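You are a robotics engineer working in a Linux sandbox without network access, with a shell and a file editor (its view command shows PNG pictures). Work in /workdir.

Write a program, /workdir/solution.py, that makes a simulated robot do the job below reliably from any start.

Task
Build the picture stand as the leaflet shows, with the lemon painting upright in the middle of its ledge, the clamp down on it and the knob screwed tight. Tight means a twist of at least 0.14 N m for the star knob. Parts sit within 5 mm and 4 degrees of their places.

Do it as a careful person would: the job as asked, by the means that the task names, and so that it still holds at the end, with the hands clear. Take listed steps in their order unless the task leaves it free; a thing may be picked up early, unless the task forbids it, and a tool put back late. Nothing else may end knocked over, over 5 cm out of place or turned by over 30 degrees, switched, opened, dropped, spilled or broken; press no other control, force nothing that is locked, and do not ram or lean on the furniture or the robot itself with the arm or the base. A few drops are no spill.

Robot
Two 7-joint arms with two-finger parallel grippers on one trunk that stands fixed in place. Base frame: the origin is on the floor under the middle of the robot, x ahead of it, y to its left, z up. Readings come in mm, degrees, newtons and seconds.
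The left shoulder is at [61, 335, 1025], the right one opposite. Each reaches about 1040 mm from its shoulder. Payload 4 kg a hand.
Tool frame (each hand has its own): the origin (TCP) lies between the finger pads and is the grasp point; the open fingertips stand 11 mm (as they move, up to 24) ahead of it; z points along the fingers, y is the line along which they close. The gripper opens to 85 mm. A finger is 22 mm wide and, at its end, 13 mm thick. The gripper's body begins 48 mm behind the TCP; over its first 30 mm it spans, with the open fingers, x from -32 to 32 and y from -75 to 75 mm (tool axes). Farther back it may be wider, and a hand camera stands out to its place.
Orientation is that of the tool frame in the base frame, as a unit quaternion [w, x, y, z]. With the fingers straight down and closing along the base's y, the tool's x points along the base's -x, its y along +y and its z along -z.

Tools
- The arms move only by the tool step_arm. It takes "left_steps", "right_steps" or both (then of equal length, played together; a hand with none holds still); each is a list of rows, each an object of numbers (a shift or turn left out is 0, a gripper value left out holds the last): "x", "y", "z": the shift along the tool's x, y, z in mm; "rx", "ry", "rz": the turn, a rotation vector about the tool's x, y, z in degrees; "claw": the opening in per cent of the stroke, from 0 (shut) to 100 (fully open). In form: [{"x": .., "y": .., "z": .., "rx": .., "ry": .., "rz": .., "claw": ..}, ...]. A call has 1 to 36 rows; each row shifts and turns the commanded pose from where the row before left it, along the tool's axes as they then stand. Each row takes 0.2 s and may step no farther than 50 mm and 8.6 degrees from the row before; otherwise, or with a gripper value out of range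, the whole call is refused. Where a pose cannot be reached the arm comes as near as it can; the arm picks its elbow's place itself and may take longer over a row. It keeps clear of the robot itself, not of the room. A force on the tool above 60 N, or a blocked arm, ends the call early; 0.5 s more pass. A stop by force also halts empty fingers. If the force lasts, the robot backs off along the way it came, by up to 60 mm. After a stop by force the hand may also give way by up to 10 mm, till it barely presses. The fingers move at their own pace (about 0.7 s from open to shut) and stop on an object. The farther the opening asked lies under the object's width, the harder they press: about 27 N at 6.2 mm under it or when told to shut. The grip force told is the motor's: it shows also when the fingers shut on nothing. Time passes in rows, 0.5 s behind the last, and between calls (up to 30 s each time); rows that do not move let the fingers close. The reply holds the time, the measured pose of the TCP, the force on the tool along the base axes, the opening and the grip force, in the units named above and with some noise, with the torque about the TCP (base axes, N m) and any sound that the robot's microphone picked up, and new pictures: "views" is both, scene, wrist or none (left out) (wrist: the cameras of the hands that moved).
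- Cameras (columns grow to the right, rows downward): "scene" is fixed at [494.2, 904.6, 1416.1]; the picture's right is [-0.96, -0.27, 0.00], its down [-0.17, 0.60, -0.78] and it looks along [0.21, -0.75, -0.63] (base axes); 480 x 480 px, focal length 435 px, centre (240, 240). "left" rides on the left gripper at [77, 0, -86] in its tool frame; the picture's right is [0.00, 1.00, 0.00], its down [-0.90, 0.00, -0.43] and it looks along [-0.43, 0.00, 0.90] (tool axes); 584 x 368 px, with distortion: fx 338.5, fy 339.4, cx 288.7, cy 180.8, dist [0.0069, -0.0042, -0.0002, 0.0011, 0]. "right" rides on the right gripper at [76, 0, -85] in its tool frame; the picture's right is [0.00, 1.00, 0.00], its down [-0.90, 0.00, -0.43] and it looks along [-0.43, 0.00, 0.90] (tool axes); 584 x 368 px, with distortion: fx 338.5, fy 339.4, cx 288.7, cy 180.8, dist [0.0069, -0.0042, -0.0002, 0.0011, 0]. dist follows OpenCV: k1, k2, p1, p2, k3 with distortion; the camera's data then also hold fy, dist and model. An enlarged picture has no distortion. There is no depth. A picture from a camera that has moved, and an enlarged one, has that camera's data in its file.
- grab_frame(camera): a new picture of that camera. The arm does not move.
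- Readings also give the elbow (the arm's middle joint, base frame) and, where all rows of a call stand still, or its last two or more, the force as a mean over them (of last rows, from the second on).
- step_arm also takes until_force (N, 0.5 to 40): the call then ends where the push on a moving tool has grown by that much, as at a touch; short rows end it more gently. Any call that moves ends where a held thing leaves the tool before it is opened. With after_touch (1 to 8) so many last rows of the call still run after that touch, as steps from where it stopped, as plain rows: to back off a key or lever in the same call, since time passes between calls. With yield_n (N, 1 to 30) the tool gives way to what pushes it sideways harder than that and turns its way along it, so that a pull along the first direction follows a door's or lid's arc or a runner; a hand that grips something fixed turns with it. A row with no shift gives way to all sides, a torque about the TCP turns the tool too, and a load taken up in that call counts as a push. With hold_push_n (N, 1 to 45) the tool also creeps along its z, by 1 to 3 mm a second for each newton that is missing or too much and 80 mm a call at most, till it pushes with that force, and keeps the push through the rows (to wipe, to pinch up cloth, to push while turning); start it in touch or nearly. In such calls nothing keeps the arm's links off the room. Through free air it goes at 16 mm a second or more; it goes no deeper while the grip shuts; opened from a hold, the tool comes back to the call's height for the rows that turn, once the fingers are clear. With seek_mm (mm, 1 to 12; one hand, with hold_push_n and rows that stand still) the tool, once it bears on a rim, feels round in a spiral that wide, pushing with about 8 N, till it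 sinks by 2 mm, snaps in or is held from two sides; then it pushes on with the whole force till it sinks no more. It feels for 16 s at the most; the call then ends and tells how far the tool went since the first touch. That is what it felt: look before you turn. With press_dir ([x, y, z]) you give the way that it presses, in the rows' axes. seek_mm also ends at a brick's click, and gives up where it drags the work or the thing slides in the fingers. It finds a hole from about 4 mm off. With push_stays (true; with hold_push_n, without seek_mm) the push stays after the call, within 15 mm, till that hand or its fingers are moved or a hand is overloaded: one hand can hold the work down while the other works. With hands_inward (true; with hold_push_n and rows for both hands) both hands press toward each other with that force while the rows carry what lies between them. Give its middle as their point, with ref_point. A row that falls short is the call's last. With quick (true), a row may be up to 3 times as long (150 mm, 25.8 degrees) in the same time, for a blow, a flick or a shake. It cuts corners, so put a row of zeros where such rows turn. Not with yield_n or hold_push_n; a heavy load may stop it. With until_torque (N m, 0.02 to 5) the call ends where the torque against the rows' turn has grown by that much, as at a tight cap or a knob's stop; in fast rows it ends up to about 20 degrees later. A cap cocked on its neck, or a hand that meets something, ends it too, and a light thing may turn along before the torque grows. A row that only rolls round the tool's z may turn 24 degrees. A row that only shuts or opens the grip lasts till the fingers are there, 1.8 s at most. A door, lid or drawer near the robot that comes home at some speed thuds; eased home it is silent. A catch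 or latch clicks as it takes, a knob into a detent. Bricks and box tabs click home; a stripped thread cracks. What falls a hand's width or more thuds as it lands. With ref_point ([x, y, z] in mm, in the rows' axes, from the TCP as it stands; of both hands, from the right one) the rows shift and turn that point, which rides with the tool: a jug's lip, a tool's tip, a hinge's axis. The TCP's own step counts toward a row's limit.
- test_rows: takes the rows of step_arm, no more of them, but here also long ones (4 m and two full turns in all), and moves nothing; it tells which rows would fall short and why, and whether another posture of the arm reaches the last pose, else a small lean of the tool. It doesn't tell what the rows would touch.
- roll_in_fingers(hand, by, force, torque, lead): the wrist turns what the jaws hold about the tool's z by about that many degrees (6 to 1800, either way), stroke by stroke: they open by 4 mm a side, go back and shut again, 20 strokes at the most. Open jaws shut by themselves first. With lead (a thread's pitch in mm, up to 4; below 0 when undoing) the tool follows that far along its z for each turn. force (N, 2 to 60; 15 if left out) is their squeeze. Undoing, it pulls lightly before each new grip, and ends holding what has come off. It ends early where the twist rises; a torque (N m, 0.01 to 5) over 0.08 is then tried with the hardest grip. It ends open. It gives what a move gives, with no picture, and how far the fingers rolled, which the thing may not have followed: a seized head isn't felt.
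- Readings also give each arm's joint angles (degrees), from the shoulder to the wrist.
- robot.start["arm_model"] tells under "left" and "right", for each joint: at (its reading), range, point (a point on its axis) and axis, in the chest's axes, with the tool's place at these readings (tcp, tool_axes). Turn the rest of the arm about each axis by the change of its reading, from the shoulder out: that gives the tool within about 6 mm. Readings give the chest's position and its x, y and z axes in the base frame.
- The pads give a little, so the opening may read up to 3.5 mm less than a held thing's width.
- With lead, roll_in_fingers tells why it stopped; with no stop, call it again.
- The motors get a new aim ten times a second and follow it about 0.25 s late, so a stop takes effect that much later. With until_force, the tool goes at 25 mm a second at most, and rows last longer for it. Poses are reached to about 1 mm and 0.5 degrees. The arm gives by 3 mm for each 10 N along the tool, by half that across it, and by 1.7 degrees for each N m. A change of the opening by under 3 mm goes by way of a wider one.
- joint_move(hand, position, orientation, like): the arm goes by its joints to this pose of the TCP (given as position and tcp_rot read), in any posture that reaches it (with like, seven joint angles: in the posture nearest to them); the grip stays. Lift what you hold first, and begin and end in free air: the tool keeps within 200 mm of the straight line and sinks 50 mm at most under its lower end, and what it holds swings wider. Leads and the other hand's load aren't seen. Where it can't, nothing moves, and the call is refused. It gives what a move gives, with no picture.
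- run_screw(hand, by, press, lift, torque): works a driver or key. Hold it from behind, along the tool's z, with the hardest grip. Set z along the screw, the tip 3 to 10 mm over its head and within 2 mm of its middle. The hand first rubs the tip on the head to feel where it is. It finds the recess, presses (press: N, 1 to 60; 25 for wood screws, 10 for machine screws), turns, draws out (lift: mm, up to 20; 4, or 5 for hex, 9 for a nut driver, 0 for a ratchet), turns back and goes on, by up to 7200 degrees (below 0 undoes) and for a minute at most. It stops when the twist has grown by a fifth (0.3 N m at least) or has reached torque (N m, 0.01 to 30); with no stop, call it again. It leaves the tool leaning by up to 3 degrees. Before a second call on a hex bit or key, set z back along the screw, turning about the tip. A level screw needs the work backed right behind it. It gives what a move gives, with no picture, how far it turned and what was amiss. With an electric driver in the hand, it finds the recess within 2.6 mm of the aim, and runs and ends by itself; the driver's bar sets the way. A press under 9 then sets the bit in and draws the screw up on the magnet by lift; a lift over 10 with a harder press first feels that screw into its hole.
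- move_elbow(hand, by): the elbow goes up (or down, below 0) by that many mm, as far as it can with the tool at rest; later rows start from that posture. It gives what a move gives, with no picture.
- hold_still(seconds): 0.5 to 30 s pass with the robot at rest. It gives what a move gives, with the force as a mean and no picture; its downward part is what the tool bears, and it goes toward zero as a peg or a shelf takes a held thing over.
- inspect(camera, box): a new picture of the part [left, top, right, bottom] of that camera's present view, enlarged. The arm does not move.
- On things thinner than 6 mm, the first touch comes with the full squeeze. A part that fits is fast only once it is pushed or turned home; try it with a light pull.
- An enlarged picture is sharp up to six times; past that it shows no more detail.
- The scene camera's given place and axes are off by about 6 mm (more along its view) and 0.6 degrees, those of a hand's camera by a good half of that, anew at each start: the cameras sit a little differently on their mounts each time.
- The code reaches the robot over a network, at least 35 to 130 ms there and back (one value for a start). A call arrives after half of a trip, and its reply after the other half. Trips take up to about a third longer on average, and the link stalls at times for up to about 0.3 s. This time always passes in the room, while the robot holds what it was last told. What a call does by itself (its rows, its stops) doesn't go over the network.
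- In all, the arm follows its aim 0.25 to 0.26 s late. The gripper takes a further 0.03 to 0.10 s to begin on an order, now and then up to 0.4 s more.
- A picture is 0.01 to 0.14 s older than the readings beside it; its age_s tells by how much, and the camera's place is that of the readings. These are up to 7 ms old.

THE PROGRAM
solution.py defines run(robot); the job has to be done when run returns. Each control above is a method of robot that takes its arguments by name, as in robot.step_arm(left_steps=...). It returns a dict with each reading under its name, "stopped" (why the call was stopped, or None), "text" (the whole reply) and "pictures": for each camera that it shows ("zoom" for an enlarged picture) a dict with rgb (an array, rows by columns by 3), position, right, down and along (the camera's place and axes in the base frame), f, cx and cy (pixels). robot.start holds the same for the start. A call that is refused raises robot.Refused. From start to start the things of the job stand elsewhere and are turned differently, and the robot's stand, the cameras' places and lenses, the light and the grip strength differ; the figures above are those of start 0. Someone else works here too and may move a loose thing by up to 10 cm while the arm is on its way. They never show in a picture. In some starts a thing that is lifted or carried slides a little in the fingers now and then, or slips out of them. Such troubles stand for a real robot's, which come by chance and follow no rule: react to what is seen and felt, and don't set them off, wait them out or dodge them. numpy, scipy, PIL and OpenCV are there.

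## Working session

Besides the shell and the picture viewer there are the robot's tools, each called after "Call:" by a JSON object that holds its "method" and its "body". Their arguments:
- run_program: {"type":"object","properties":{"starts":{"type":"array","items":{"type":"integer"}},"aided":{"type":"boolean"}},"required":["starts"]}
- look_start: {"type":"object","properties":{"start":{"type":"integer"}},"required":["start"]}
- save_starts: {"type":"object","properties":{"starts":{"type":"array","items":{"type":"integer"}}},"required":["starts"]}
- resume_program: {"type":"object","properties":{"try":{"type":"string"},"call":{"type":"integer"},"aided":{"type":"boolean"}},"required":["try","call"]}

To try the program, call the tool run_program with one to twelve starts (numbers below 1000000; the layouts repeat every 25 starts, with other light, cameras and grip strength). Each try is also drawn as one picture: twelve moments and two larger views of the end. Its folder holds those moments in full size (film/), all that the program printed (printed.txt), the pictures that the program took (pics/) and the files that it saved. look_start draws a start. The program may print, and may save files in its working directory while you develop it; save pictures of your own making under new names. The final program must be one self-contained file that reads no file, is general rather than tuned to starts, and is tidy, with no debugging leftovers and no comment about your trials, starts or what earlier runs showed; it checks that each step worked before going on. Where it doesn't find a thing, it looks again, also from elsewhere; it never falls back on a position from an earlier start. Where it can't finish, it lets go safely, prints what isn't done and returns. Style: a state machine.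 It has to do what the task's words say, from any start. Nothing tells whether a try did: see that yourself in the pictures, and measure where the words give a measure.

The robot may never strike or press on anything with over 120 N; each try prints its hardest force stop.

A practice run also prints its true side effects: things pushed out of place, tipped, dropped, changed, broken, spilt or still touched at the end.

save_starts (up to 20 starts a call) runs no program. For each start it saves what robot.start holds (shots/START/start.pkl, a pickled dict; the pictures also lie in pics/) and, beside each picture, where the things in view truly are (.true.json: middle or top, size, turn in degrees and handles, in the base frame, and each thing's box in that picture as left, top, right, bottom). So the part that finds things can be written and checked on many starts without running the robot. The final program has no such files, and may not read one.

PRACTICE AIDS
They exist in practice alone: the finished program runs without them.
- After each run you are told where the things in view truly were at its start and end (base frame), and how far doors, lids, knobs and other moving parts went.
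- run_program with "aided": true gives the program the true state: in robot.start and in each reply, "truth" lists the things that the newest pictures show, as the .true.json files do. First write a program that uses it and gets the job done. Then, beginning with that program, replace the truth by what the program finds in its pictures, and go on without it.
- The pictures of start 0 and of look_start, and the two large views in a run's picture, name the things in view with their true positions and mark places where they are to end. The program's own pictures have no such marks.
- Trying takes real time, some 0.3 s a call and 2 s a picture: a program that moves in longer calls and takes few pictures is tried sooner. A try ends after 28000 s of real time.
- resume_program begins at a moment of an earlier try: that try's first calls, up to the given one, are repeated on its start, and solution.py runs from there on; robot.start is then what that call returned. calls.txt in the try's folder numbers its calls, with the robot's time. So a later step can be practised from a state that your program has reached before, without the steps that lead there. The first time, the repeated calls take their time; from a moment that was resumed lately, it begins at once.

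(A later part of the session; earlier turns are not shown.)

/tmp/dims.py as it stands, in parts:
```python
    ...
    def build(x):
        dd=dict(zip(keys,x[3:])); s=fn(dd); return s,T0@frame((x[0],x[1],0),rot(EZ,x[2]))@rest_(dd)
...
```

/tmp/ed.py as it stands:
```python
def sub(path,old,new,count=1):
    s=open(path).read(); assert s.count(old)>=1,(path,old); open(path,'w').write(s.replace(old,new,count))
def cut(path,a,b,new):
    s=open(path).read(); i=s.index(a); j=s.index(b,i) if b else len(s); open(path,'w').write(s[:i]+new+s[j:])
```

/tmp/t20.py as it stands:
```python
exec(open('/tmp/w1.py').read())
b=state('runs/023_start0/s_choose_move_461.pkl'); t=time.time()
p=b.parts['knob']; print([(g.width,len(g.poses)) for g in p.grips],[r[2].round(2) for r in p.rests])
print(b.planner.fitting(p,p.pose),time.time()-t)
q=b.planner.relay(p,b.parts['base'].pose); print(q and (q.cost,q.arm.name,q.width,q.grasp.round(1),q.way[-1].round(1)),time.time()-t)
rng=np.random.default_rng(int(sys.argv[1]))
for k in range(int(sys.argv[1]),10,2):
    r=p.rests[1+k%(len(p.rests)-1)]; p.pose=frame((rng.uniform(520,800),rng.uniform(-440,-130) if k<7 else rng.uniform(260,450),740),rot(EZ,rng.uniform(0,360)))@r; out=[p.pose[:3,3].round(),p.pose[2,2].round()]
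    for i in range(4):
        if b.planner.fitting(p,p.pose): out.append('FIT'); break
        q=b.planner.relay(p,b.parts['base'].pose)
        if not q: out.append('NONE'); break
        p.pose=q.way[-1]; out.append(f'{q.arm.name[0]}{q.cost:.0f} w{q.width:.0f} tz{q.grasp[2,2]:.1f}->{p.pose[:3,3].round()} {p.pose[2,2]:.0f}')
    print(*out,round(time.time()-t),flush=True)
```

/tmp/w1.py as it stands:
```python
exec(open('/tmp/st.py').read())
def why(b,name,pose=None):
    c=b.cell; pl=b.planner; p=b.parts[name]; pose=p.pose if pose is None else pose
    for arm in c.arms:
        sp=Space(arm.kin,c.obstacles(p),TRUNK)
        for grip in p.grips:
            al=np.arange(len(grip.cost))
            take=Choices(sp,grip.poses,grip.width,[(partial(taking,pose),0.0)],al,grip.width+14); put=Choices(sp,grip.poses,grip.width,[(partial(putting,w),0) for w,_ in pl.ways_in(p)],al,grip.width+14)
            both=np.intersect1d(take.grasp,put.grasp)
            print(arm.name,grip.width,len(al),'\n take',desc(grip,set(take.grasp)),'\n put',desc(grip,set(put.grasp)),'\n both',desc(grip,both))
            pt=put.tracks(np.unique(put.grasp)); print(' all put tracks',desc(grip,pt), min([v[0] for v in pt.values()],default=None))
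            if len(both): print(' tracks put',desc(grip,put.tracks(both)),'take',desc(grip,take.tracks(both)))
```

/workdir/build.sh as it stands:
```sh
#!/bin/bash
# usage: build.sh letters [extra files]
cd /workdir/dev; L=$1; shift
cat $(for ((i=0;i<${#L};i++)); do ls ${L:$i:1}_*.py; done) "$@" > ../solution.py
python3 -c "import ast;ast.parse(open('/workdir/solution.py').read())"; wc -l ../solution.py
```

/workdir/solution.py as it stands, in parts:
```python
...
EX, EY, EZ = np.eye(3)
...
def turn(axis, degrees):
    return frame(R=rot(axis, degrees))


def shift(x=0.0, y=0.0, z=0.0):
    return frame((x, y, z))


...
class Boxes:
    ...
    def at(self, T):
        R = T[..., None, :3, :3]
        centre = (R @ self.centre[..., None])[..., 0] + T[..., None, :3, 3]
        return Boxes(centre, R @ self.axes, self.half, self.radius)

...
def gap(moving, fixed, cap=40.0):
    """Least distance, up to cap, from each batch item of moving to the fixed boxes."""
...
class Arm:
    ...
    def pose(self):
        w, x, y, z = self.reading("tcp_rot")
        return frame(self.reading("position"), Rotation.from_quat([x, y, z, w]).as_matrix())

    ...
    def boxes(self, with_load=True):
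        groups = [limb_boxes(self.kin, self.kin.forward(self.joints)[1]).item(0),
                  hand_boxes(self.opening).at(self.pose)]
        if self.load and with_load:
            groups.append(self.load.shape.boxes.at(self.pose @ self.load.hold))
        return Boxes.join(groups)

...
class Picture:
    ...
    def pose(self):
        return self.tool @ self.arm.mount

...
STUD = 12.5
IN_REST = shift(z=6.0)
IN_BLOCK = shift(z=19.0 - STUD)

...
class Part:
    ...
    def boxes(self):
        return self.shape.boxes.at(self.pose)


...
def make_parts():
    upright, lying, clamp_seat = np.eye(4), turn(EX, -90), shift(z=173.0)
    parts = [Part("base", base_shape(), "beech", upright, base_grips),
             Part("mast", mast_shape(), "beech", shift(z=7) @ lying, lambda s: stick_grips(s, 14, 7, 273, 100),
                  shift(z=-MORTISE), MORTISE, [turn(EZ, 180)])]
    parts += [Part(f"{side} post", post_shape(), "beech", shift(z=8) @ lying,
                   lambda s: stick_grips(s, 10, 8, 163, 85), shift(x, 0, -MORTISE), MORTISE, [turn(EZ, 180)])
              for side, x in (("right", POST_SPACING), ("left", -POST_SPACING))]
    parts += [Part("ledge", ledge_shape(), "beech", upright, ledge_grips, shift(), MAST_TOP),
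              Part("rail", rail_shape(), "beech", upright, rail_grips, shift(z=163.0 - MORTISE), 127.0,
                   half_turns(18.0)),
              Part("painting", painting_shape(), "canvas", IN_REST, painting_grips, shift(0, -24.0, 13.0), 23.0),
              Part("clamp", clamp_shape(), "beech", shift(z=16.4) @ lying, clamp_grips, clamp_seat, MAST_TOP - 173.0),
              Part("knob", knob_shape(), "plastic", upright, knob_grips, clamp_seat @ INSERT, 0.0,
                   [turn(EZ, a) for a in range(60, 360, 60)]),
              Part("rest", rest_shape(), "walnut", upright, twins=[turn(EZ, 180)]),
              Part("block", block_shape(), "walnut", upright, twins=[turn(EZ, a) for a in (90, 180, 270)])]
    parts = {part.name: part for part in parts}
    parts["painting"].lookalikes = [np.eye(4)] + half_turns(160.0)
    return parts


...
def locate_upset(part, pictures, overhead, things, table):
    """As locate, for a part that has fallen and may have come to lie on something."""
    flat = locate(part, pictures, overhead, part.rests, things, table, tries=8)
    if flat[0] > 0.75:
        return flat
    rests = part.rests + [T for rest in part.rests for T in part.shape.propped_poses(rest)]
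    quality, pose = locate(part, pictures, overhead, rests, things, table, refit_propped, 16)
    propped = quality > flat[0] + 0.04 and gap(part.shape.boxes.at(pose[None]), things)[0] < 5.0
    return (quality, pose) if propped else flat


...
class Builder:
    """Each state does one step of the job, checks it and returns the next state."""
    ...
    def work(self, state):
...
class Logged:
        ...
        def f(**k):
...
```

Call:
{"method": "run_program", "body": {"starts": [1,4,6,10], "aided": true}}

```text
start 1: the program ran to its end; ended at 530 s after 203 calls; force stops 0; side effects: none; picture: runs/024_start1/film.png
truly, at the start (base frame, mm): stand base middle [690.0, 91.0, 766.0], turned -26.0 degrees; long mast middle [695.0, 286.0, 747.0], turned -85.0 degrees; side post middle [640.0, 341.0, 748.0], turned -88.0 degrees; side post middle [637.0, 435.0, 748.0], turned -101.0 degrees; canvas ledge middle [596.0, -228.0, 758.0], turned -84.0 degrees; top rail middle [638.0, 534.0, 749.0], turned -4.0 degrees; lemon painting middle [828.0, -186.0, 826.0], turned -87.0 degrees; canvas clamp middle [695.0, -134.0, 769.0], turned -34.0 degrees; star knob middle [713.0, -346.0, 761.0], turned 102.0 degrees; knob block middle [695.0, -245.0, 749.0], turned -90.0 degrees; painting rest middle [828.0, -186.0, 751.0], turned -87.0 degrees
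truly, at the end (base frame, mm): stand base middle [690.0, 91.0, 766.0], turned -26.0 degrees; long mast middle [695.0, 286.0, 747.0], turned -85.0 degrees; side post middle [640.0, 341.0, 748.0], turned -88.0 degrees; side post middle [637.0, 435.0, 748.0], turned -101.0 degrees; canvas ledge middle [596.0, -228.0, 758.0], turned -84.0 degrees; top rail middle [638.0, 534.0, 749.0], turned -4.0 degrees; lemon painting middle [826.0, -185.0, 826.0], turned -62.0 degrees; canvas clamp middle [695.0, -134.0, 769.0], turned -34.0 degrees; star knob middle [676.0, -387.0, 750.0], turned 28.0 degrees; leaflet middle [1020.0, 264.0, 873.0], turned -85.0 degrees
 0.61 [ 0.1 -0.1 -0.   0.  -0.  -0. ]
    knob [0.42, 0.35, 0.34, 0.33, 0.32, 0.26]
    knob [0.41, 0.58, 0.39, 0.37, 0.56, 0.37, 0.33, 0.38, 0.38, 0.34, 0.35, 0.37, 0.34, 0.34, 0.37, 0.44]
    [114] found knob [ 676. -386.  752.] up [0.87 0.5  0.  ]
knob [ 694.49 -375.3   752.06   44.82  -78.05   -0.21]
[114] t=340 cpu=162 draw_near painting right cost 35 w 17 grasp [ -3.   0. 164.] [ 0.3  0.  -1. ] [ 829. -185.]
    [117] confirm painting 579 0.88 0.87 [ 0.1  0.  -0.  -0.3 -0.  -0. ]
    [119] confirm painting 445 0.88 0.87 [ 0.2 -0.2  0.  -0.  -0.   0. ]
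    [121] confirm painting 327 0.87 0.85 [-0.5  0.   0.   0.   0.  -0. ]
    [136] confirm painting 566 0.88 0.87 [ 1.5 -0.3 -0.   0.  -0.  -0.2]
    [140] confirm painting 338 0.93 0.89 [-0.3 -0.   0.   0.1  0.   0. ]
    [142] confirm painting 343 0.88 0.66 [ 0.1  0.2 -0.   0.1 -0.  -0. ]
    [144] confirm painting 325 0.87 0.86 [ 0.   0.4 -0.   0.1  0.   0. ]
[150] t=419 cpu=163 search
[160] t=436 cpu=164 search
    [170] confirm base 1582 0.84 0.75 [-0.7  0.6 -0.   0.   0.   0.4]
    [170] confirm ledge 467 0.84 0.74 [-0.1  0.2 -0.  -0.   0.  -0. ]
    [170] confirm clamp 965 0.63 0.54 [-0.7  0.  -0.   0.   0.6 -0. ]
    [170] confirm knob 370 0.3 0.25 [-0.3  0.5 -0.5  0.8  0.5 -0. ]
    [170] confirm block 554 0.56 0.5 [-1.  -0.3 -0.  -0.  -0.   0.3]
    painting [0.87]
    [170] found painting [ 826. -184.  826.] up [0. 0. 1.]
    knob [0.35, 0.28, 0.32, 0.35, 0.38, 0.28, 0.29, 0.24]
    knob [0.55, 0.43, 0.36, 0.34, 0.34, 0.37, 0.39, 0.3, 0.41, 0.4, 0.39, 0.29, 0.37, 0.32, 0.27, 0.27]
    [203] confirm base 9784 0.74 0.72 [-0.  -0.  -0.   0.   0.  -0.1]
    [203] confirm mast 2143 0.91 0.75 [ 0.  -0.  -0.4 -0.   0.   0. ]
    [203] confirm right post 1509 0.82 0.63 [-0.  -0.   0.5 -0.   0.1  0. ]
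    [203] confirm left post 1171 0.74 0.6 [ 0.3  0.   0.2 -0.  -0.  -0. ]
    [203] confirm ledge 3223 0.85 0.84 [ 0.1 -0.3 -0.  -0.  -0.   0. ]
    [203] confirm rail 1503 0.92 0.83 [-0.   0.2 -0.   0.  -0.   0. ]
    [203] confirm painting 2413 0.84 0.81 [ 0.1  0.2 -0.   0.1 -0.  -0. ]
    [203] confirm clamp 3293 0.62 0.57 [ 0.   0.  -0.3 -0.  -0.  -0. ]
    [203] confirm block 1106 0.67 0.6 [ 1.   0.3  0.   0.  -0.  -0.5]
    knob [0.49, 0.35, 0.33, 0.34, 0.34]
    [203] found knob [ 677. -383.  752.] up [0.87 0.5  0.  ]
[203] t=530 cpu=182 choose_move
painting [[   0.48    0.88   -0.    825.89]
 [  -0.88    0.48   -0.   -184.13]
 [   0.      0.      1.    746.  ]
 [   0.      0.      0.      1.  ]]

start 4: the program ran to its end; ended at 375 s after 158 calls; force stops 0; side effects: none; picture: runs/024_start4/film.png
truly, at the start (base frame, mm): stand base middle [636.0, 96.0, 766.0], turned -99.0 degrees; long mast middle [649.0, 295.0, 747.0], turned -93.0 degrees; side post middle [592.0, 350.0, 748.0], turned -94.0 degrees; side post middle [638.0, 396.0, 748.0], turned -91.0 degrees; canvas ledge middle [581.0, -263.0, 758.0], turned -94.0 degrees; top rail middle [680.0, 544.0, 749.0], turned -71.0 degrees; lemon painting middle [880.0, -168.0, 826.0], turned -92.0 degrees; canvas clamp middle [708.0, -125.0, 769.0], turned -50.0 degrees; star knob middle [621.0, -104.0, 761.0], turned 137.0 degrees; knob block middle [695.0, -245.0, 749.0], turned -90.0 degrees
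truly, at the end (base frame, mm): stand base middle [636.0, 96.0, 766.0], turned -99.0 degrees; long mast middle [649.0, 295.0, 747.0], turned -93.0 degrees; side post middle [592.0, 350.0, 748.0], turned -94.0 degrees; side post middle [638.0, 396.0, 748.0], turned -91.0 degrees; canvas ledge middle [581.0, -263.0, 758.0], turned -94.0 degrees; top rail middle [680.0, 544.0, 749.0], turned -71.0 degrees; lemon painting middle [843.0, -172.0, 826.0], turned -118.0 degrees; canvas clamp middle [708.0, -125.0, 769.0], turned -50.0 degrees; star knob middle [695.0, -245.0, 767.0], turned 90.0 degrees; painting rest middle [845.0, -167.0, 751.0], turned -118.0 degrees; knob block middle [695.0, -245.0, 749.0], turned -90.0 degrees
]
    [54] confirm painting 1360 0.86 0.79 [ 0.1  0.  -0.   0.1  0.   0.1]
    [54] confirm clamp 1491 0.59 0.54 [-0.4  0.   0.   0.  -0.1 -0. ]
    [54] confirm block 285 0.5 0.46 [-0.5  0.2  0.  -0.  -0.   0.3]
    knob [0.67, 0.4]
    knob [0.7, 0.58, 0.58, 0.53, 0.51, 0.53, 0.55, 0.53, 0.52, 0.52, 0.41, 0.47, 0.47, 0.37, 0.47, 0.46]
    [54] found knob [ 620. -103.  761.] up [ 0. -0.  1.]
[54] t=147 cpu=50 take knob right cost 16 w 27 grasp [-0.  0. 54.] [ 0.  0. -1.] [ 695. -244.]
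    [57] confirm knob 206 0.73 0.7 [ 0.1 -0.4 -0.  -0.  -0.  -0.5]
    [59] confirm knob 219 0.69 0.68 [ 0.   0.2 -0.  -0.   0.   0.2]
    [61] confirm knob 234 0.56 0.54 [ 0.  -0.1 -0.  -0.   0.  -0.7]
[65] t=172 cpu=50 carry
[71] t=187 cpu=53 set_down
    [76] base 0.77 [ 0.2 -0.5 0. ]; HELD knob 436 0.55 0.48 d[ 0.5 -0. -0.  0.1 0.1 -0. ] at[  0.1 -175.1 -33.  -78.1  0.1  -0.1]
    [80] base 0.76 [ 0.1 0. -0.1]; HELD knob 475 0.51 0.49 d[ 0.3 0. -0.  0.1 -0.5 -0. ] at[ -1. -221.9 -42.6 -78.1  0.6  -0.4]
    in block -0.1 [-0.1  0.5 -0.1]
[85] t=221 cpu=69 search
knob [ 694.97 -244.88  746.5     0.     -0.      0.  ]
    knob [0.71, 0.56]
    block [0.74]
refound [ 694.87 -244.78  746.5    -0.     -0.      0.11] True
[100] t=256 cpu=86 draw_near painting right cost 40 w 17 grasp [  8.   0. 167.] [-0.5  0.  -0.9] [ 847. -168.]
    [103] confirm painting 539 0.87 0.73 [ 0.2 -0.8  0.  -0.3 -0.  -0.1]
    [105] confirm painting 479 0.83 0.72 [ 0.1  0.   0.  -0.   0.  -0. ]
    [107] confirm painting 396 0.83 0.72 [ 0.5 -0.4 -0.  -0.1  0.  -0.1]
    [123] confirm painting 538 0.81 0.66 [-0.4 -0.8 -0.  -0.  -0.   0.2]
    [127] confirm painting 415 0.88 0.41 [-0.2 -0.1 -0.   0.1 -0.   0.1]
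    [129] confirm painting 399 0.9 0.9 [-0.7  0.3 -0.  -0.   0.   0. ]
    [131] confirm painting 321 0.88 0.88 [ 0.   0.1 -0.   0.1 -0.  -0. ]
[136] t=337 cpu=87 search
[148] t=361 cpu=88 search
    [158] confirm base 1032 0.79 0.69 [ 0.2  0.2 -0.  -0.   0.  -0. ]
    [158] confirm ledge 215 0.7 0.54 [ 1.2  0.3  0.  -0.  -0.  -0.2]
    [158] confirm clamp 400 0.67 0.66 [ 0.3  0.   0.2 -0.   0.2  0. ]
    [158] confirm knob 323 0.45 0.39 [-0.4  0.3 -0.  -0.  -0.  -0.5]
    [158] confirm block 421 0.59 0.54 [-0.9 -0.1 -0.   0.  -0.   0.4]
    painting [0.94]
    [158] found painting [ 843. -172.  826.] up [0. 0. 1.]
[158] t=375 cpu=91 choose_move
painting [[  -0.47    0.88   -0.    843.32]
 [  -0.88   -0.47    0.   -171.63]
 [   0.      0.      1.    746.  ]
 [   0.      0.      0.      1.  ]]

start 6: the program ran to its end; ended at 390 s after 159 calls; force stops 0; side effects: none; picture: runs/024_start6/film.png
truly, at the start (base frame, mm): stand base middle [738.0, 118.0, 766.0], turned 0.0 degrees; long mast middle [711.0, 275.0, 747.0], turned -97.0 degrees; side post middle [670.0, 354.0, 748.0], turned -87.0 degrees; side post middle [703.0, 394.0, 748.0], turned -90.0 degrees; canvas ledge middle [627.0, -272.0, 758.0], turned -97.0 degrees; top rail middle [708.0, 488.0, 749.0], turned -24.0 degrees; lemon painting middle [897.0, -216.0, 826.0], turned -78.0 degrees; canvas clamp middle [743.0, -130.0, 769.0], turned -154.0 degrees; star knob middle [723.0, -349.0, 761.0], turned 115.0 degrees; knob block middle [745.0, -245.0, 749.0], turned -90.0 degrees
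truly, at the end (base frame, mm): stand base middle [738.0, 118.0, 766.0], turned 0.0 degrees; long mast middle [711.0, 275.0, 747.0], turned -97.0 degrees; side post middle [670.0, 354.0, 748.0], turned -87.0 degrees; side post middle [703.0, 394.0, 748.0], turned -90.0 degrees; canvas ledge middle [627.0, -272.0, 758.0], turned -97.0 degrees; top rail middle [708.0, 488.0, 749.0], turned -24.0 degrees; lemon painting middle [856.0, -208.0, 826.0], turned -53.0 degrees; canvas clamp middle [743.0, -130.0, 769.0], turned -154.0 degrees; star knob middle [745.0, -246.0, 767.0], turned 150.0 degrees; knob block middle [745.0, -247.0, 749.0], turned -90.0 degrees; painting rest middle [863.0, -217.0, 751.0], turned -52.0 degrees
 ]
    [54] confirm painting 951 0.95 0.95 [-0.1 -0.2  0.  -0.1  0.   0.1]
    [54] confirm clamp 884 0.66 0.63 [-0.2  0.   0.   0.   0.3  0. ]
    [54] confirm block 481 0.65 0.56 [-0.   0.1 -0.   0.  -0.   0.6]
    knob [0.73, 0.42]
    knob [0.74, 0.6, 0.56, 0.56, 0.52, 0.56, 0.58, 0.55, 0.42, 0.51, 0.53, 0.5, 0.52, 0.47, 0.47, 0.5]
    [54] found knob [ 724. -348.  761.] up [ 0. -0.  1.]
[54] t=147 cpu=51 take knob right cost 22 w 27 grasp [-5.  0. 53.] [ 0.3  0.  -1. ] [ 745. -245.]
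    [57] confirm knob 251 0.67 0.66 [ 0.2 -0.1 -0.   0.  -0.   0.3]
    [59] confirm knob 264 0.64 0.6 [-0.3  0.1 -0.  -0.  -0.   0.1]
    [61] confirm knob 283 0.61 0.56 [ 0.  -0.1 -0.   0.  -0.   0. ]
[65] t=174 cpu=51 carry
[70] t=186 cpu=52 set_down
    [75] base 0.67 [ 0.1 -0.1 -0.1]; HELD knob 530 0.58 0.54 d[ 0. -0.1 0.5 -0.1 0.1 0. ] at[ -0.1 -176.4 -33.1 -70.1  40.7  50. ]
    [80] base 0.71 [ 0. -0.1 -0. ]; HELD knob 556 0.52 0.48 d[-0.1 -0. -0.  0. -0.2 -0.1] at[ -0.3 -222.  -42.3 -70.5  40.5  50.2]
    in block 0.4 [-0.1  0.2 -0.1]
[85] t=212 cpu=60 search
knob [ 744.88 -244.94  746.5    -0.     -0.     59.98]
    knob [0.71, 0.4]
    block [0.71]
refound [ 744.99 -246.05  746.5    -0.     -0.      0.17] True
[100] t=250 cpu=79 draw_near painting right cost 47 w 17 grasp [ -0.   0. 169.] [ 0.  0. -1.] [ 863. -216.]
    [105] confirm painting 483 0.91 0.9 [-0.3 -0.2  0.  -0.  -0.  -0. ]
    [107] confirm painting 358 0.93 0.92 [-0.1  0.  -0.   0.  -0.  -0.1]
    [109] confirm painting 259 0.91 0.9 [-0.   0.1 -0.   0.   0.   0. ]
    [125] confirm painting 479 0.92 0.89 [ 1.  -0.8 -0.   0.1 -0.  -0.2]
    [129] confirm painting 299 0.93 0.79 [ 1.  -0.1  0.  -0.1  0.   0. ]
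    [131] confirm painting 237 0.95 0.8 [ 0.6  0.  -0.  -0.  -0.  -0. ]
    [133] confirm painting 239 0.96 0.93 [ 0.  -0.1  0.  -0.   0.   0.1]
[138] t=356 cpu=81 search
[149] t=377 cpu=82 search
    [159] confirm base 382 0.94 0.83 [-0.2  0.  -0.  -0.   0.   0.1]
    [159] confirm ledge 469 0.89 0.84 [ 0.1 -0.  -0.  -0.   0.   0. ]
    [159] confirm clamp 978 0.73 0.71 [ 0.1  0.  -0.2  0.  -0.1  0. ]
    [159] confirm knob 413 0.52 0.51 [-0.2  0.6 -0.  -0.  -0.  -0. ]
    [159] confirm block 624 0.57 0.51 [-0.2 -0.  -0.  -0.  -0.   0.5]
    painting [0.81]
    [159] found painting [ 856. -208.  826.] up [0. 0. 1.]
[159] t=390 cpu=84 choose_move
painting [[   0.61    0.79   -0.    856.03]
 [  -0.79    0.61   -0.   -207.4 ]
 [   0.      0.      1.    746.  ]
 [   0.      0.      0.      1.  ]]

start 10: the program ran to its end; ended at 370 s after 157 calls; force stops 0; side effects: none; picture: runs/024_start10/film.png
truly, at the start (base frame, mm): stand base middle [628.0, 52.0, 766.0], turned -92.0 degrees; long mast middle [690.0, 250.0, 747.0], turned -90.0 degrees; side post middle [646.0, 303.0, 748.0], turned -96.0 degrees; side post middle [640.0, 353.0, 748.0], turned -88.0 degrees; canvas ledge middle [573.0, -278.0, 758.0], turned -79.0 degrees; top rail middle [641.0, 487.0, 749.0], turned -136.0 degrees; lemon painting middle [811.0, -231.0, 826.0], turned -85.0 degrees; canvas clamp middle [806.0, 63.0, 769.0], turned 39.0 degrees; star knob middle [588.0, -129.0, 761.0], turned 154.0 degrees; knob block middle [695.0, -295.0, 749.0], turned -90.0 degrees
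truly, at the end (base frame, mm): stand base middle [628.0, 52.0, 766.0], turned -92.0 degrees; long mast middle [690.0, 250.0, 747.0], turned -90.0 degrees; side post middle [646.0, 303.0, 748.0], turned -96.0 degrees; side post middle [640.0, 353.0, 748.0], turned -88.0 degrees; canvas ledge middle [573.0, -278.0, 758.0], turned -79.0 degrees; top rail middle [641.0, 487.0, 749.0], turned -136.0 degrees; lemon painting middle [804.0, -224.0, 826.0], turned -58.0 degrees; canvas clamp middle [806.0, 63.0, 769.0], turned 39.0 degrees; star knob middle [695.0, -294.0, 767.0], turned 150.0 degrees; painting rest middle [809.0, -232.0, 751.0], turned -58.0 degrees; knob block middle [695.0, -295.0, 749.0], turned -90.0 degrees
   0.1]
    [55] confirm clamp 1081 0.67 0.63 [-0.  -0.  -0.1 -0.   0.2 -0. ]
    [55] confirm block 402 0.62 0.58 [-0.4 -0.1  0.  -0.  -0.   0.6]
    knob [0.7, 0.56]
    knob [0.62, 0.7, 0.53, 0.57, 0.56, 0.53, 0.54, 0.54, 0.51, 0.43, 0.55, 0.44, 0.49]
    [55] found knob [ 588. -129.  761.] up [-0. -0.  1.]
[55] t=143 cpu=47 take knob right cost 17 w 27 grasp [-0. -0. 54.] [ 0.  0. -1.] [ 695. -294.]
    [58] confirm knob 206 0.68 0.65 [ 0.4 -0.2 -0.  -0.   0.   0.6]
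    [60] confirm knob 226 0.65 0.64 [-0.   0.1 -0.   0.  -0.  -0.3]
    [62] confirm knob 239 0.62 0.59 [ 0.3  0.1 -0.   0.   0.  -0.3]
[66] t=170 cpu=47 carry
[71] t=182 cpu=49 set_down
    [76] base 0.65 [ 0.6 -0.3 -0.2]; HELD knob 502 0.52 0.36 d[ 0.6 0. -0.8 -0.1 0.6 0.1] at[ -1.1 -174.8 -31.9 -78.5  0.3  -0.1]
    [80] base 0.62 [-0.1 -0.  0. ]; HELD knob 548 0.53 0.39 d[ 0.5 0. -0. -0.1 -1. -0. ] at[  0.7 -222.7 -43.5 -77.3  -0.3  0.4]
    in block 0.5 [-0.3  0.2 -1. ]
[85] t=216 cpu=65 search
knob [ 695.09 -294.8   746.5    -0.     -0.      0.57]
    knob [0.71, 0.55]
    block [0.72]
refound [ 694.65 -294.15  746.5    -0.     -0.     -0.39] True
[100] t=254 cpu=90 draw_near painting right cost 31 w 17 grasp [ -6.   0. 162.] [ 0.5  0.  -0.9] [ 812. -231.]
    [103] confirm painting 570 0.89 0.84 [ 0.1 -0.3  0.  -0.2 -0.  -0.1]
    [105] confirm painting 471 0.9 0.88 [-0.3 -0.3  0.  -0.  -0.  -0. ]
    [107] confirm painting 371 0.9 0.9 [-0.2  0.1  0.   0.  -0.   0. ]
    [123] confirm painting 576 0.84 0.77 [ 1.2 -2.2 -0.   0.1 -0.  -0.1]
    [127] confirm painting 293 0.89 0.76 [ 0.3 -0.4  0.  -0.1 -0.   0. ]
    [129] confirm painting 210 0.92 0.83 [ 0.8 -0.1 -0.  -0.  -0.   0. ]
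    [131] confirm painting 206 0.94 0.91 [-0.2  0.   0.   0.   0.  -0.1]
[137] t=341 cpu=91 search
[147] t=356 cpu=92 search
    [157] confirm base 765 0.82 0.8 [ 0.1 -0.2 -0.  -0.   0.  -0.1]
    [157] confirm ledge 1416 0.8 0.79 [ 0.1  0.2  0.   0.  -0.  -0. ]
    [157] confirm clamp 568 0.56 0.53 [ 0.7  0.  -0.3  0.  -0.8 -0. ]
    [157] confirm knob 355 0.44 0.41 [ 0.5  0.  -0.  -0.  -0.   2.2]
    [157] confirm block 617 0.47 0.38 [-0.5  0.2 -0.   0.  -0.  -0. ]
    painting [0.6, 0.27, 0.33]
    painting [0.78, 0.74, 0.4, 0.67, 0.38, 0.64, 0.37, 0.62, 0.38, 0.33]
    [157] found painting [ 804. -224.  825.] up [0. 0. 1.]
[157] t=370 cpu=169 choose_move
painting [[   0.53    0.85   -0.    804.22]
 [  -0.85    0.53    0.   -224.11]
 [   0.      0.      1.    745.3 ]
 [   0.      0.      0.      1.  ]]
```

```bash
cd /workdir; sed -n '12,/draw_near/p' runs/024_start1/printed.txt | cut -c1-200; ls runs/024_start1 | tr '\n' ' '
```

```text
    block [0.76]
[32] t=74 cpu=38 search
    [35] confirm knob 206 0.74 0.7 [ 0.3 -0.1 -0.   0.  -0.   1.6]
    [37] confirm knob 220 0.69 0.69 [ 0.  -0.  -0.  -0.   0.   0.2]
    [39] confirm knob 233 0.56 0.53 [-0.   0.1 -0.   0.   0.  -0.1]
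[44] t=124 cpu=38 search
    [54] confirm base 652 0.83 0.64 [ 0.7 -0.6  0.   0.   0.  -0.3]
    [54] confirm ledge 1674 0.86 0.86 [ 0.1  0.1 -0.  -0.   0.  -0. ]
    [54] confirm painting 1234 0.86 0.8 [-0.1 -0.5  0.  -0.1  0.   0. ]
    [54] confirm clamp 1375 0.53 0.47 [ 0.2  0.  -0.  -0.  -0.2 -0. ]
    [54] confirm block 738 0.66 0.59 [ 0.1 -0.1 -0.   0.  -0.  -0.2]
    knob [0.39, 0.37, 0.37, 0.27, 0.25, 0.22, 0.18, 0.28]
    knob [0.34, 0.33, 0.32, 0.33, 0.35, 0.32, 0.51, 0.33, 0.3, 0.31, 0.3, 0.29, 0.49, 0.3, 0.38, 0.31]
    [54] found knob [ 677. -386.  752.] up [0.87 0.5  0.  ]
[54] t=144 cpu=65 take knob right cost 56 w 30 grasp [16.  9. 35.] [-0.9 -0.5 -0. ] [ 724. -416.]
    [57] confirm knob 218 0.5 0.35 [ 0.7 -1.1 -2.1 -2.6 -1.5  0. ]
    [59] confirm knob 224 0.42 0.31 [ 0.1 -0.2  0.1 -0.  -0.   0. ]
    [61] confirm knob 227 0.38 0.3 [-1.   1.7  1.1  2.8  1.6  0. ]
Trouble: the knob is no longer where it was
[61] t=186 cpu=65 recover
[63] t=192 cpu=65 search
    [70] confirm ledge 1685 0.76 0.74 [-0.2 -0.2 -0.  -0.   0.   0.1]
    [70] confirm painting 193 0.83 0.79 [-0.1 -0.2  0.   0.1  0.   0. ]
    [70] confirm clamp 607 0.58 0.53 [-0.2  0.   0.2 -0.   0.1 -0. ]
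    [70] confirm block 504 0.68 0.62 [-0.4  0.1 -0.   0.  -0.   0.4]
    knob [0.47, 0.34, 0.32, 0.33, 0.29, 0.25, 0.27]
    knob [0.58, 0.39, 0.32, 0.37, 0.4, 0.57, 0.37, 0.3, 0.32, 0.34, 0.35, 0.35, 0.36, 0.33, 0.44, 0.35]
    [70] found knob [ 676. -386.  752.] up [0.87 0.5  0.  ]
[70] t=202 cpu=91 take knob right cost 56 w 30 grasp [16.  9. 35.] [-0.9 -0.5 -0. ] [ 724. -416.]
    [73] confirm knob 218 0.52 0.4 [ 0.8 -1.4 -3.  -3.7 -2.1  0. ]
    [75] confirm knob 224 0.45 0.33 [ 0.1 -0.2  0.1 -0.5 -0.3  0. ]
    [77] confirm knob 227 0.4 0.31 [-0.8  1.4  1.   2.7  1.6  0. ]
Trouble: the knob is no longer where it was
[77] t=236 cpu=91 recover
[79] t=242 cpu=91 search
    [86] confirm ledge 1683 0.75 0.73 [-0.1  0.1 -0.  -0.  -0.   0. ]
    [86] confirm painting 197 0.82 0.79 [ 0. -0.  0.  0. -0. -0.]
    [86] confirm clamp 605 0.56 0.5 [ 0.3  0.  -0.1 -0.  -0.4 -0. ]
    [86] confirm block 514 0.69 0.62 [ 0.1  0.  -0.   0.  -0.   0.1]
    knob [0.42, 0.34, 0.34, 0.33, 0.3, 0.24]
    knob [0.4, 0.57, 0.35, 0.35, 0.56, 0.33, 0.42, 0.37, 0.39, 0.34, 0.34, 0.31, 0.33, 0.38, 0.35, 0.32]
    [86] found knob [ 675. -385.  752.] up [0.87 0.5  0.  ]
[86] t=251 cpu=118 take knob right cost 56 w 30 grasp [16.  9. 35.] [-0.9 -0.5 -0. ] [ 724. -416.]
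    [89] confirm knob 217 0.51 0.37 [ 2.5 -4.4 -2.7 -7.  -4.1  0. ]
    [91] confirm knob 224 0.41 0.3 [ 0.1 -0.2 -0.  -0.2 -0.1  0. ]
Trouble: the knob is no longer where it was
[91] t=284 cpu=119 recover
[93] t=288 cpu=119 search
    [100] confirm ledge 1685 0.75 0.73 [ 0.1 -0.  -0.  -0.  -0.  -0. ]
    [100] confirm painting 202 0.82 0.79 [-0.   0.1 -0.  -0.  -0.  -0. ]
    [100] confirm clamp 605 0.57 0.52 [-0.1  0.   0.2 -0.   0.2 -0. ]
    [100] confirm block 507 0.7 0.64 [ 0.  -0.1 -0.   0.  -0.   0. ]
    knob [0.43, 0.35, 0.34, 0.33, 0.31, 0.27]
    knob [0.4, 0.58, 0.37, 0.39, 0.57, 0.39, 0.36, 0.32, 0.39, 0.33, 0.35, 0.32, 0.36, 0.34, 0.45, 0.36]
    [100] found knob [ 676. -386.  752.] up [0.87 0.5  0.  ]
[100] t=297 cpu=142 take knob right cost 56 w 30 grasp [16.  9. 35.] [-0.9 -0.5 -0. ] [ 724. -416.]
    [103] confirm knob 220 0.52 0.4 [ 1.3 -2.2 -2.8 -3.9 -2.2  0. ]
    [105] confirm knob 224 0.41 0.31 [ 0.  -0.1  0.3  0.2  0.1  0. ]
Trouble: the knob is no longer where it was
[105] t=326 cpu=142 recover
[107] t=330 cpu=142 search
    [114] confirm ledge 1692 0.76 0.74 [ 0.1  0.  -0.  -0.  -0.  -0. ]
    [114] confirm painting 197 0.81 0.77 [ 0.2  0.1 -0.  -0.   0.   0. ]
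    [114] confirm clamp 605 0.57 0.52 [ 0.3  0.  -0.1 -0.  -0.2 -0. ]
    [114] confirm block 510 0.68 0.61 [ 0.1 -0.1 -0.   0.  -0.  -0. ]
    knob [0.42, 0.35, 0.34, 0.33, 0.32, 0.26]
    knob [0.41, 0.58, 0.39, 0.37, 0.56, 0.37, 0.33, 0.38, 0.38, 0.34, 0.35, 0.37, 0.34, 0.34, 0.37, 0.44]
    [114] found knob [ 676. -386.  752.] up [0.87 0.5  0.  ]
knob [ 694.49 -375.3   752.06   44.82  -78.05   -0.21]
[114] t=340 cpu=162 draw_near painting right cost 35 w 17 grasp [ -3.   0. 164.] [ 0.3  0.  -1. ] [ 829. -185.]
c105_knob_0.jpg c170_knob_0.jpg c170_knob_1.jpg c170_knob_2.jpg c61_knob_0.jpg c77_knob_0.jpg c91_knob_0.jpg calls.txt f100_knob_0.jpg f100_knob_1.jpg f114_knob_0.jpg f114_knob_1.jpg f170_painting_0.jpg f170_painting_1.jpg f170_painting_2.jpg f203_knob_0.jpg f203_knob_1.jpg f203_knob_2.jpg f54_knob_0.jpg f54_knob_1.jpg f54_knob_2.jpg f70_knob_0.jpg f70_knob_1.jpg f86_knob_0.jpg f86_knob_1.jpg fall.pkl film film.png pics printed.txt s_choose_move_203.pkl s_draw_near_114.pkl s_recover_105.pkl s_recover_61.pkl s_recover_77.pkl s_recover_91.pkl s_search_107.pkl s_search_150.pkl s_search_160.pkl s_search_32.pkl s_search_44.pkl s_search_63.pkl s_search_79.pkl s_search_93.pkl s_survey_0.pkl s_take_100.pkl s_take_54.pkl s_take_70.pkl s_take_86.pkl solution.py 
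```

```bash
cd /workdir; python3 - <<'E'
import cv2,numpy as np,glob
d='runs/024_start1/'
ims=[]
for n in ('c61_knob_0.jpg','c91_knob_0.jpg','f54_knob_0.jpg','f54_knob_1.jpg','f54_knob_2.jpg','c170_knob_0.jpg'):
    im=cv2.imread(d+n); g=(im[...,1]>200)&(im[...,0]<90)&(im[...,2]<90); y,x=np.nonzero(g); y,x=int(y.mean()),int(x.mean()); r=int(max(np.ptp(np.nonzero(g)[0]),np.ptp(np.nonzero(g)[1]))*0.8)
    c=np.pad(im,((r,r),(r,r),(0,0)))[y:y+2*r,x:x+2*r]; c=(255*(c/255.)**0.6).astype(np.uint8); ims.append(cv2.resize(c,(500,500),interpolation=cv2.INTER_CUBIC))
M=np.vstack([np.hstack(ims[:3]),np.hstack(ims[3:])]); cv2.imwrite('/tmp/m.png',M)
E
```

```text
(no output)
```

View /tmp/m.png

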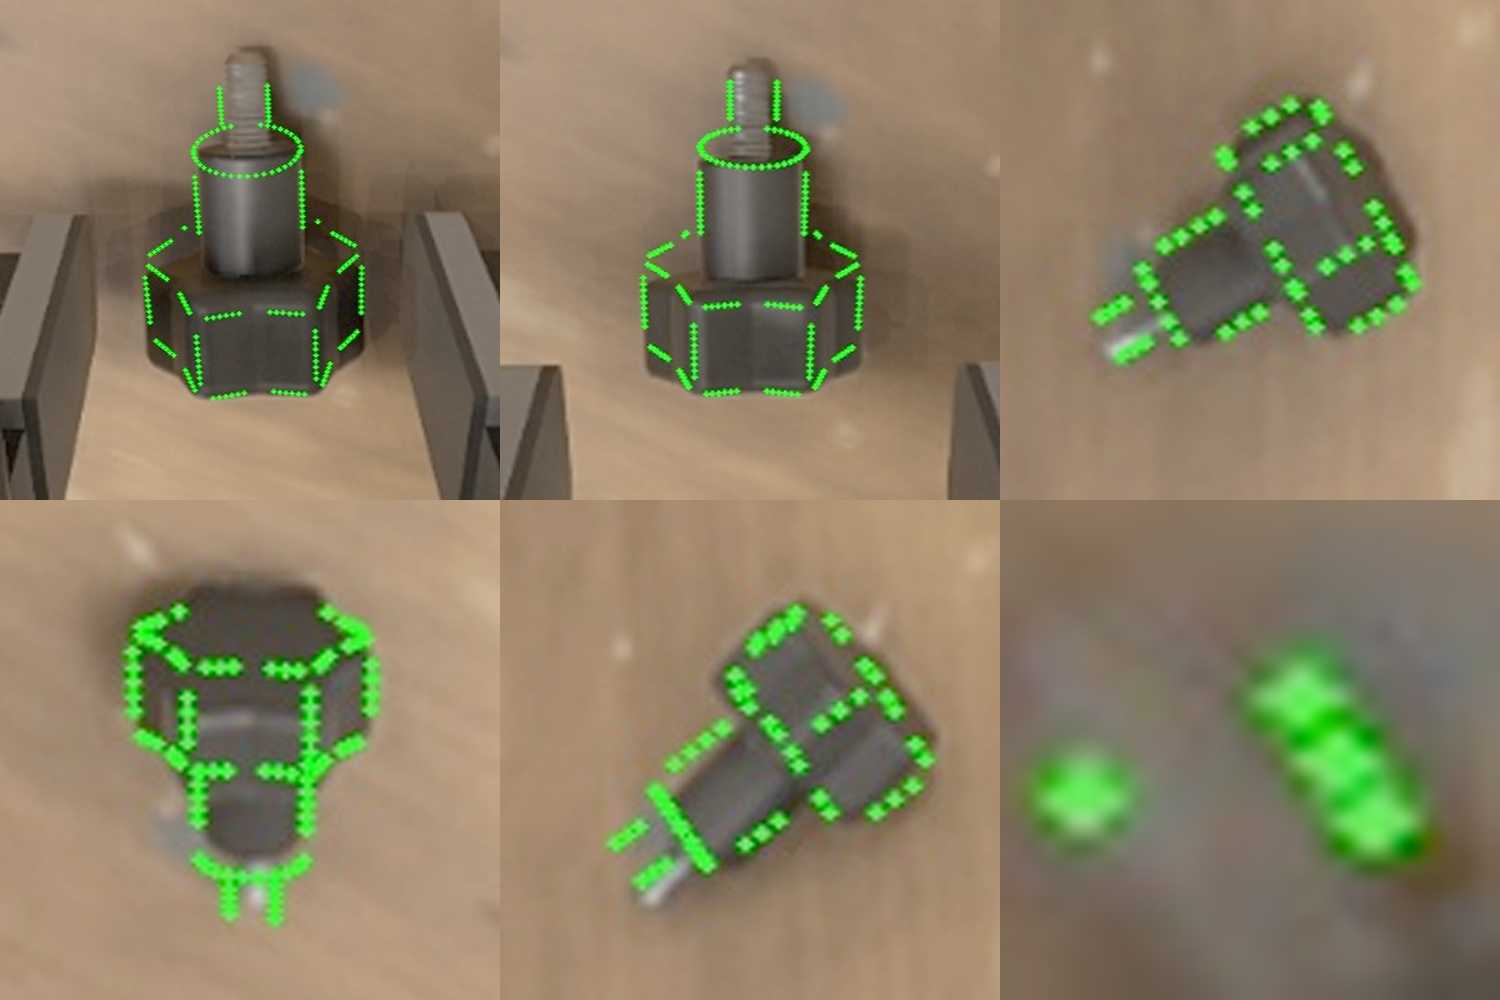

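```bash
cd /workdir; export OPENBLAS_NUM_THREADS=1; cat > /tmp/e5.py <<'E'
exec(open('/tmp/ed.py').read())
H,J,K,L,M,N,O,Y=[f'/workdir/dev/{n}.py' for n in 'h_parts j_find k_cell l_grasp m_eyes n_hands o_main y_dev'.split()]
sub(H,"IN_REST = shift(z=6.0)\n","KNOB_ON_ITS_SIDE = shift(0.0, -20.0, 2.65) @ turn(EX, -70.3)\nIN_REST = shift(z=6.0)\n")
sub(H,"""    return parts
""","""    parts["knob"].rests[-1] = KNOB_ON_ITS_SIDE
    return parts
""")
sub(J,"""    propped = quality > flat[0] + 0.04 and gap(part.shape.boxes.at(pose[None]), things)[0] < 5.0
    return (quality, pose) if propped else flat
""","""    propped = pose is not None and gap(part.shape.boxes.at(pose[None]), things)[0] < 5.0
    return (quality, pose) if quality > flat[0] + (0.04 if propped else 0.12) else flat
""")
E
python3 /tmp/e5.py; cat > dev/z_run.py <<'E'


def run(robot):
    builder = Builder(robot)
    builder.work(builder.survey)
E
cat > final.sh <<'E'
#!/bin/bash
cd /workdir; ./build.sh abcdefghijklmno z_run.py >/dev/null; grep -v '# DEV$' solution.py > /tmp/f.py; cp /tmp/f.py solution.py
python3 -c "import ast;ast.parse(open('/workdir/solution.py').read())"; python3 -m pyflakes solution.py 2>&1 | head; wc -l solution.py; grep -n "dev_\|DEV\|open(" solution.py; awk 'length>120' solution.py | cut -c1-60
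E
chmod +x final.sh; ./final.sh; grep -n "print(" solution.py; sed -i 's/range(int(sys.argv\[1\]),10,2)/range(int(sys.argv[1]),12,2)/' /tmp/t20.py; timeout 200 python3 /tmp/t20.py 1 | tail -8
```

```text
python3.13: No module named pyflakes
3055 solution.py
    xs, ys = grid.place(np.arange(grid.shape[0]), np.zeros(g
    paper = (Overhead(pictures, grid, "paper").layer(room.ta
            return [(way_down(pose), cost) for pose, cost in
            arm.line(moved(arm.pose, (mouth + 8.0 - self.hei
        pictures = [self.cell.picture(arm), self.cell.pictur
        steps = [partial(self.hands.back_out, plan), lambda:
2882:                print(f"Trouble: {trouble}")
2923:            print("Cannot find the " + " and the ".join(part.name for part in eyes.missing()))
2949:            print(f"No way to go on with the {part.name}")
3010:            print("Not done: the painting's rest is not back at its place")
3034:        print("Not seen at its place: " + ", ".join(amiss) if amiss else "The stand is built and the knob is tight")
3045:                print(f"Trouble: {trouble}")
3047:        print("Not done: " + ", ".join(left + ["tightening the knob"] * (not self.tight) or ["the last check"]))
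       [  -0. ,   -0. ,    1. ,  746.5],
       [   0. ,    0. ,    0. ,    1. ]])) 7.021681308746338
[ 679. -158.  743.] 0.0 r79 w30 tz-0.3->[ 695. -296.  746.] 1 FIT 15
[ 795. -326.  743.] 0.0 r74 w30 tz-0.5->[ 695. -296.  746.] 1 FIT 22
[ 746. -294.  743.] 0.0 NONE 29
[523. 423. 743.] 0.0 l56 w30 tz-0.7->[ 695. -296.  746.] 1 FIT 40
[631. 416. 743.] 0.0 l58 w30 tz-0.5->[ 695. -296.  746.] 1 FIT 47
[658. 302. 743.] 0.0 l56 w30 tz-0.5->[ 695. -296.  746.] 1 FIT 54
```

```bash
cd /workdir; ls; ls dev; ls runs | tail -20; wc -l solution.py; awk 'length>120{print FILENAME": "FNR": "length}' solution.py; cat final.sh; cat build.sh
```

```text
build.sh
dev
final.sh
mont.py
pics
runs
shots
solution.py
start0
tab.py
PATIENCE
RESUME
SCENE.py
a_geom.py
b_kin.py
c_boxes.py
cal7.pkl
d_plan.py
e_arm.py
f_pic.py
g_shape.py
h_parts.py
i_fit.py
j_find.py
k_cell.py
l_grasp.py
lib0.py
m_eyes.py
n_hands.py
o_main.py
off.py
t_collect.py
t_exp1.py
t_exp2.py
t_exp3.py
t_exp4.py
t_exp5.py
t_survey.py
y_dev.py
z_run.py
014_start10
015_start1
016_start10
017_start10
018_start10
019_start4
019_start8
020_start8
021_start1
022_start1
023_start0
023_start2
023_start3
023_start5
023_start6
023_start7
024_start1
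024_start10
024_start4
024_start6
3055 solution.py
solution.py: 1549: 122
solution.py: 1563: 125
solution.py: 2020: 121
solution.py: 2742: 121
solution.py: 2812: 121
solution.py: 3040: 121
#!/bin/bash
cd /workdir; ./build.sh abcdefghijklmno z_run.py >/dev/null; grep -v '# DEV$' solution.py > /tmp/f.py; cp /tmp/f.py solution.py
python3 -c "import ast;ast.parse(open('/workdir/solution.py').read())"; python3 -m pyflakes solution.py 2>&1 | head; wc -l solution.py; grep -n "dev_\|DEV\|open(" solution.py; awk 'length>120' solution.py | cut -c1-60
#!/bin/bash
# usage: build.sh letters [extra files]
cd /workdir/dev; L=$1; shift
cat $(for ((i=0;i<${#L};i++)); do ls ${L:$i:1}_*.py; done) "$@" > ../solution.py
python3 -c "import ast;ast.parse(open('/workdir/solution.py').read())"; wc -l ../solution.py
```

```bash
cd /workdir; for n in 1549 1563 2020 2742 2812 3040; do sed -n "$((n-1)),$((n+1))p" solution.py; echo ---; done; cat dev/RESUME; cat dev/PATIENCE; wc -l dev/*.py
```

```text
    grid = Grid(380.0, 1200.0, -800.0, 800.0, 4.0)
    xs, ys = grid.place(np.arange(grid.shape[0]), np.zeros(grid.shape[0]))[:, 0], grid.y0 + 4.0 * np.arange(grid.shape[1])
    _, off, views_seen = Overhead(pictures, grid, "off table").layer(room.table)
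---
    room.wall = room.wall if wall is None else wall + 5.0
    paper = (Overhead(pictures, grid, "paper").layer(room.table)[1] > 0.7) & (xs > 760.0)[:, None] & (ys > room.wall + 200.0)
    paper = ndimage.binary_opening(ndimage.binary_closing(paper, iterations=2), iterations=2)
---
        if plan.part.name == "knob" and plan.way[-1][2, 2] > 0.99:
            return [(way_down(pose), cost) for pose, cost in self.spots(plan.part, self.parts["base"].pose, [np.eye(4)])]
        return [(plan.way, 0.0)]
---
                return
            arm.line(moved(arm.pose, (mouth + 8.0 - self.height_of(arm)) * self.aim_of(plan.part, 0.0)[:3, 2]), pace=2.0)
        raise Trouble(f"the {plan.part.name} does not go in")
---
        knob, eye = self.parts["knob"], self.cell.rig.other(arm)
        pictures = [self.cell.picture(arm), self.cell.picture(eye), self.cell.picture(eye, self.joint_points(knob, 0.0))]
        poses = [self.aim_of(knob, height) @ turn(EZ, roll) for height in (-6.0, -9.5) for roll in (0, 15, 30, 45)]
---
        plan = self.plan
        steps = [partial(self.hands.back_out, plan), lambda: plan.arm.load and self.hands.put_back(plan)] if plan else []
        for step in steps + [partial(self.cell.park, arm) for arm in self.cell.arms]:
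---
/workdir/runs/019_start8/s_insert_230.pkl
8
    34 dev/SCENE.py
    91 dev/a_geom.py
    97 dev/b_kin.py
   126 dev/c_boxes.py
   201 dev/d_plan.py
   170 dev/e_arm.py
   150 dev/f_pic.py
   102 dev/g_shape.py
   254 dev/h_parts.py
   146 dev/i_fit.py
   241 dev/j_find.py
   190 dev/k_cell.py
   443 dev/l_grasp.py
    41 dev/lib0.py
   217 dev/m_eyes.py
   446 dev/n_hands.py
   194 dev/o_main.py
    57 dev/off.py
    69 dev/t_collect.py
    51 dev/t_exp1.py
    17 dev/t_exp2.py
    16 dev/t_exp3.py
    25 dev/t_exp4.py
    18 dev/t_exp5.py
    15 dev/t_survey.py
    86 dev/y_dev.py
     5 dev/z_run.py
  3502 total
```

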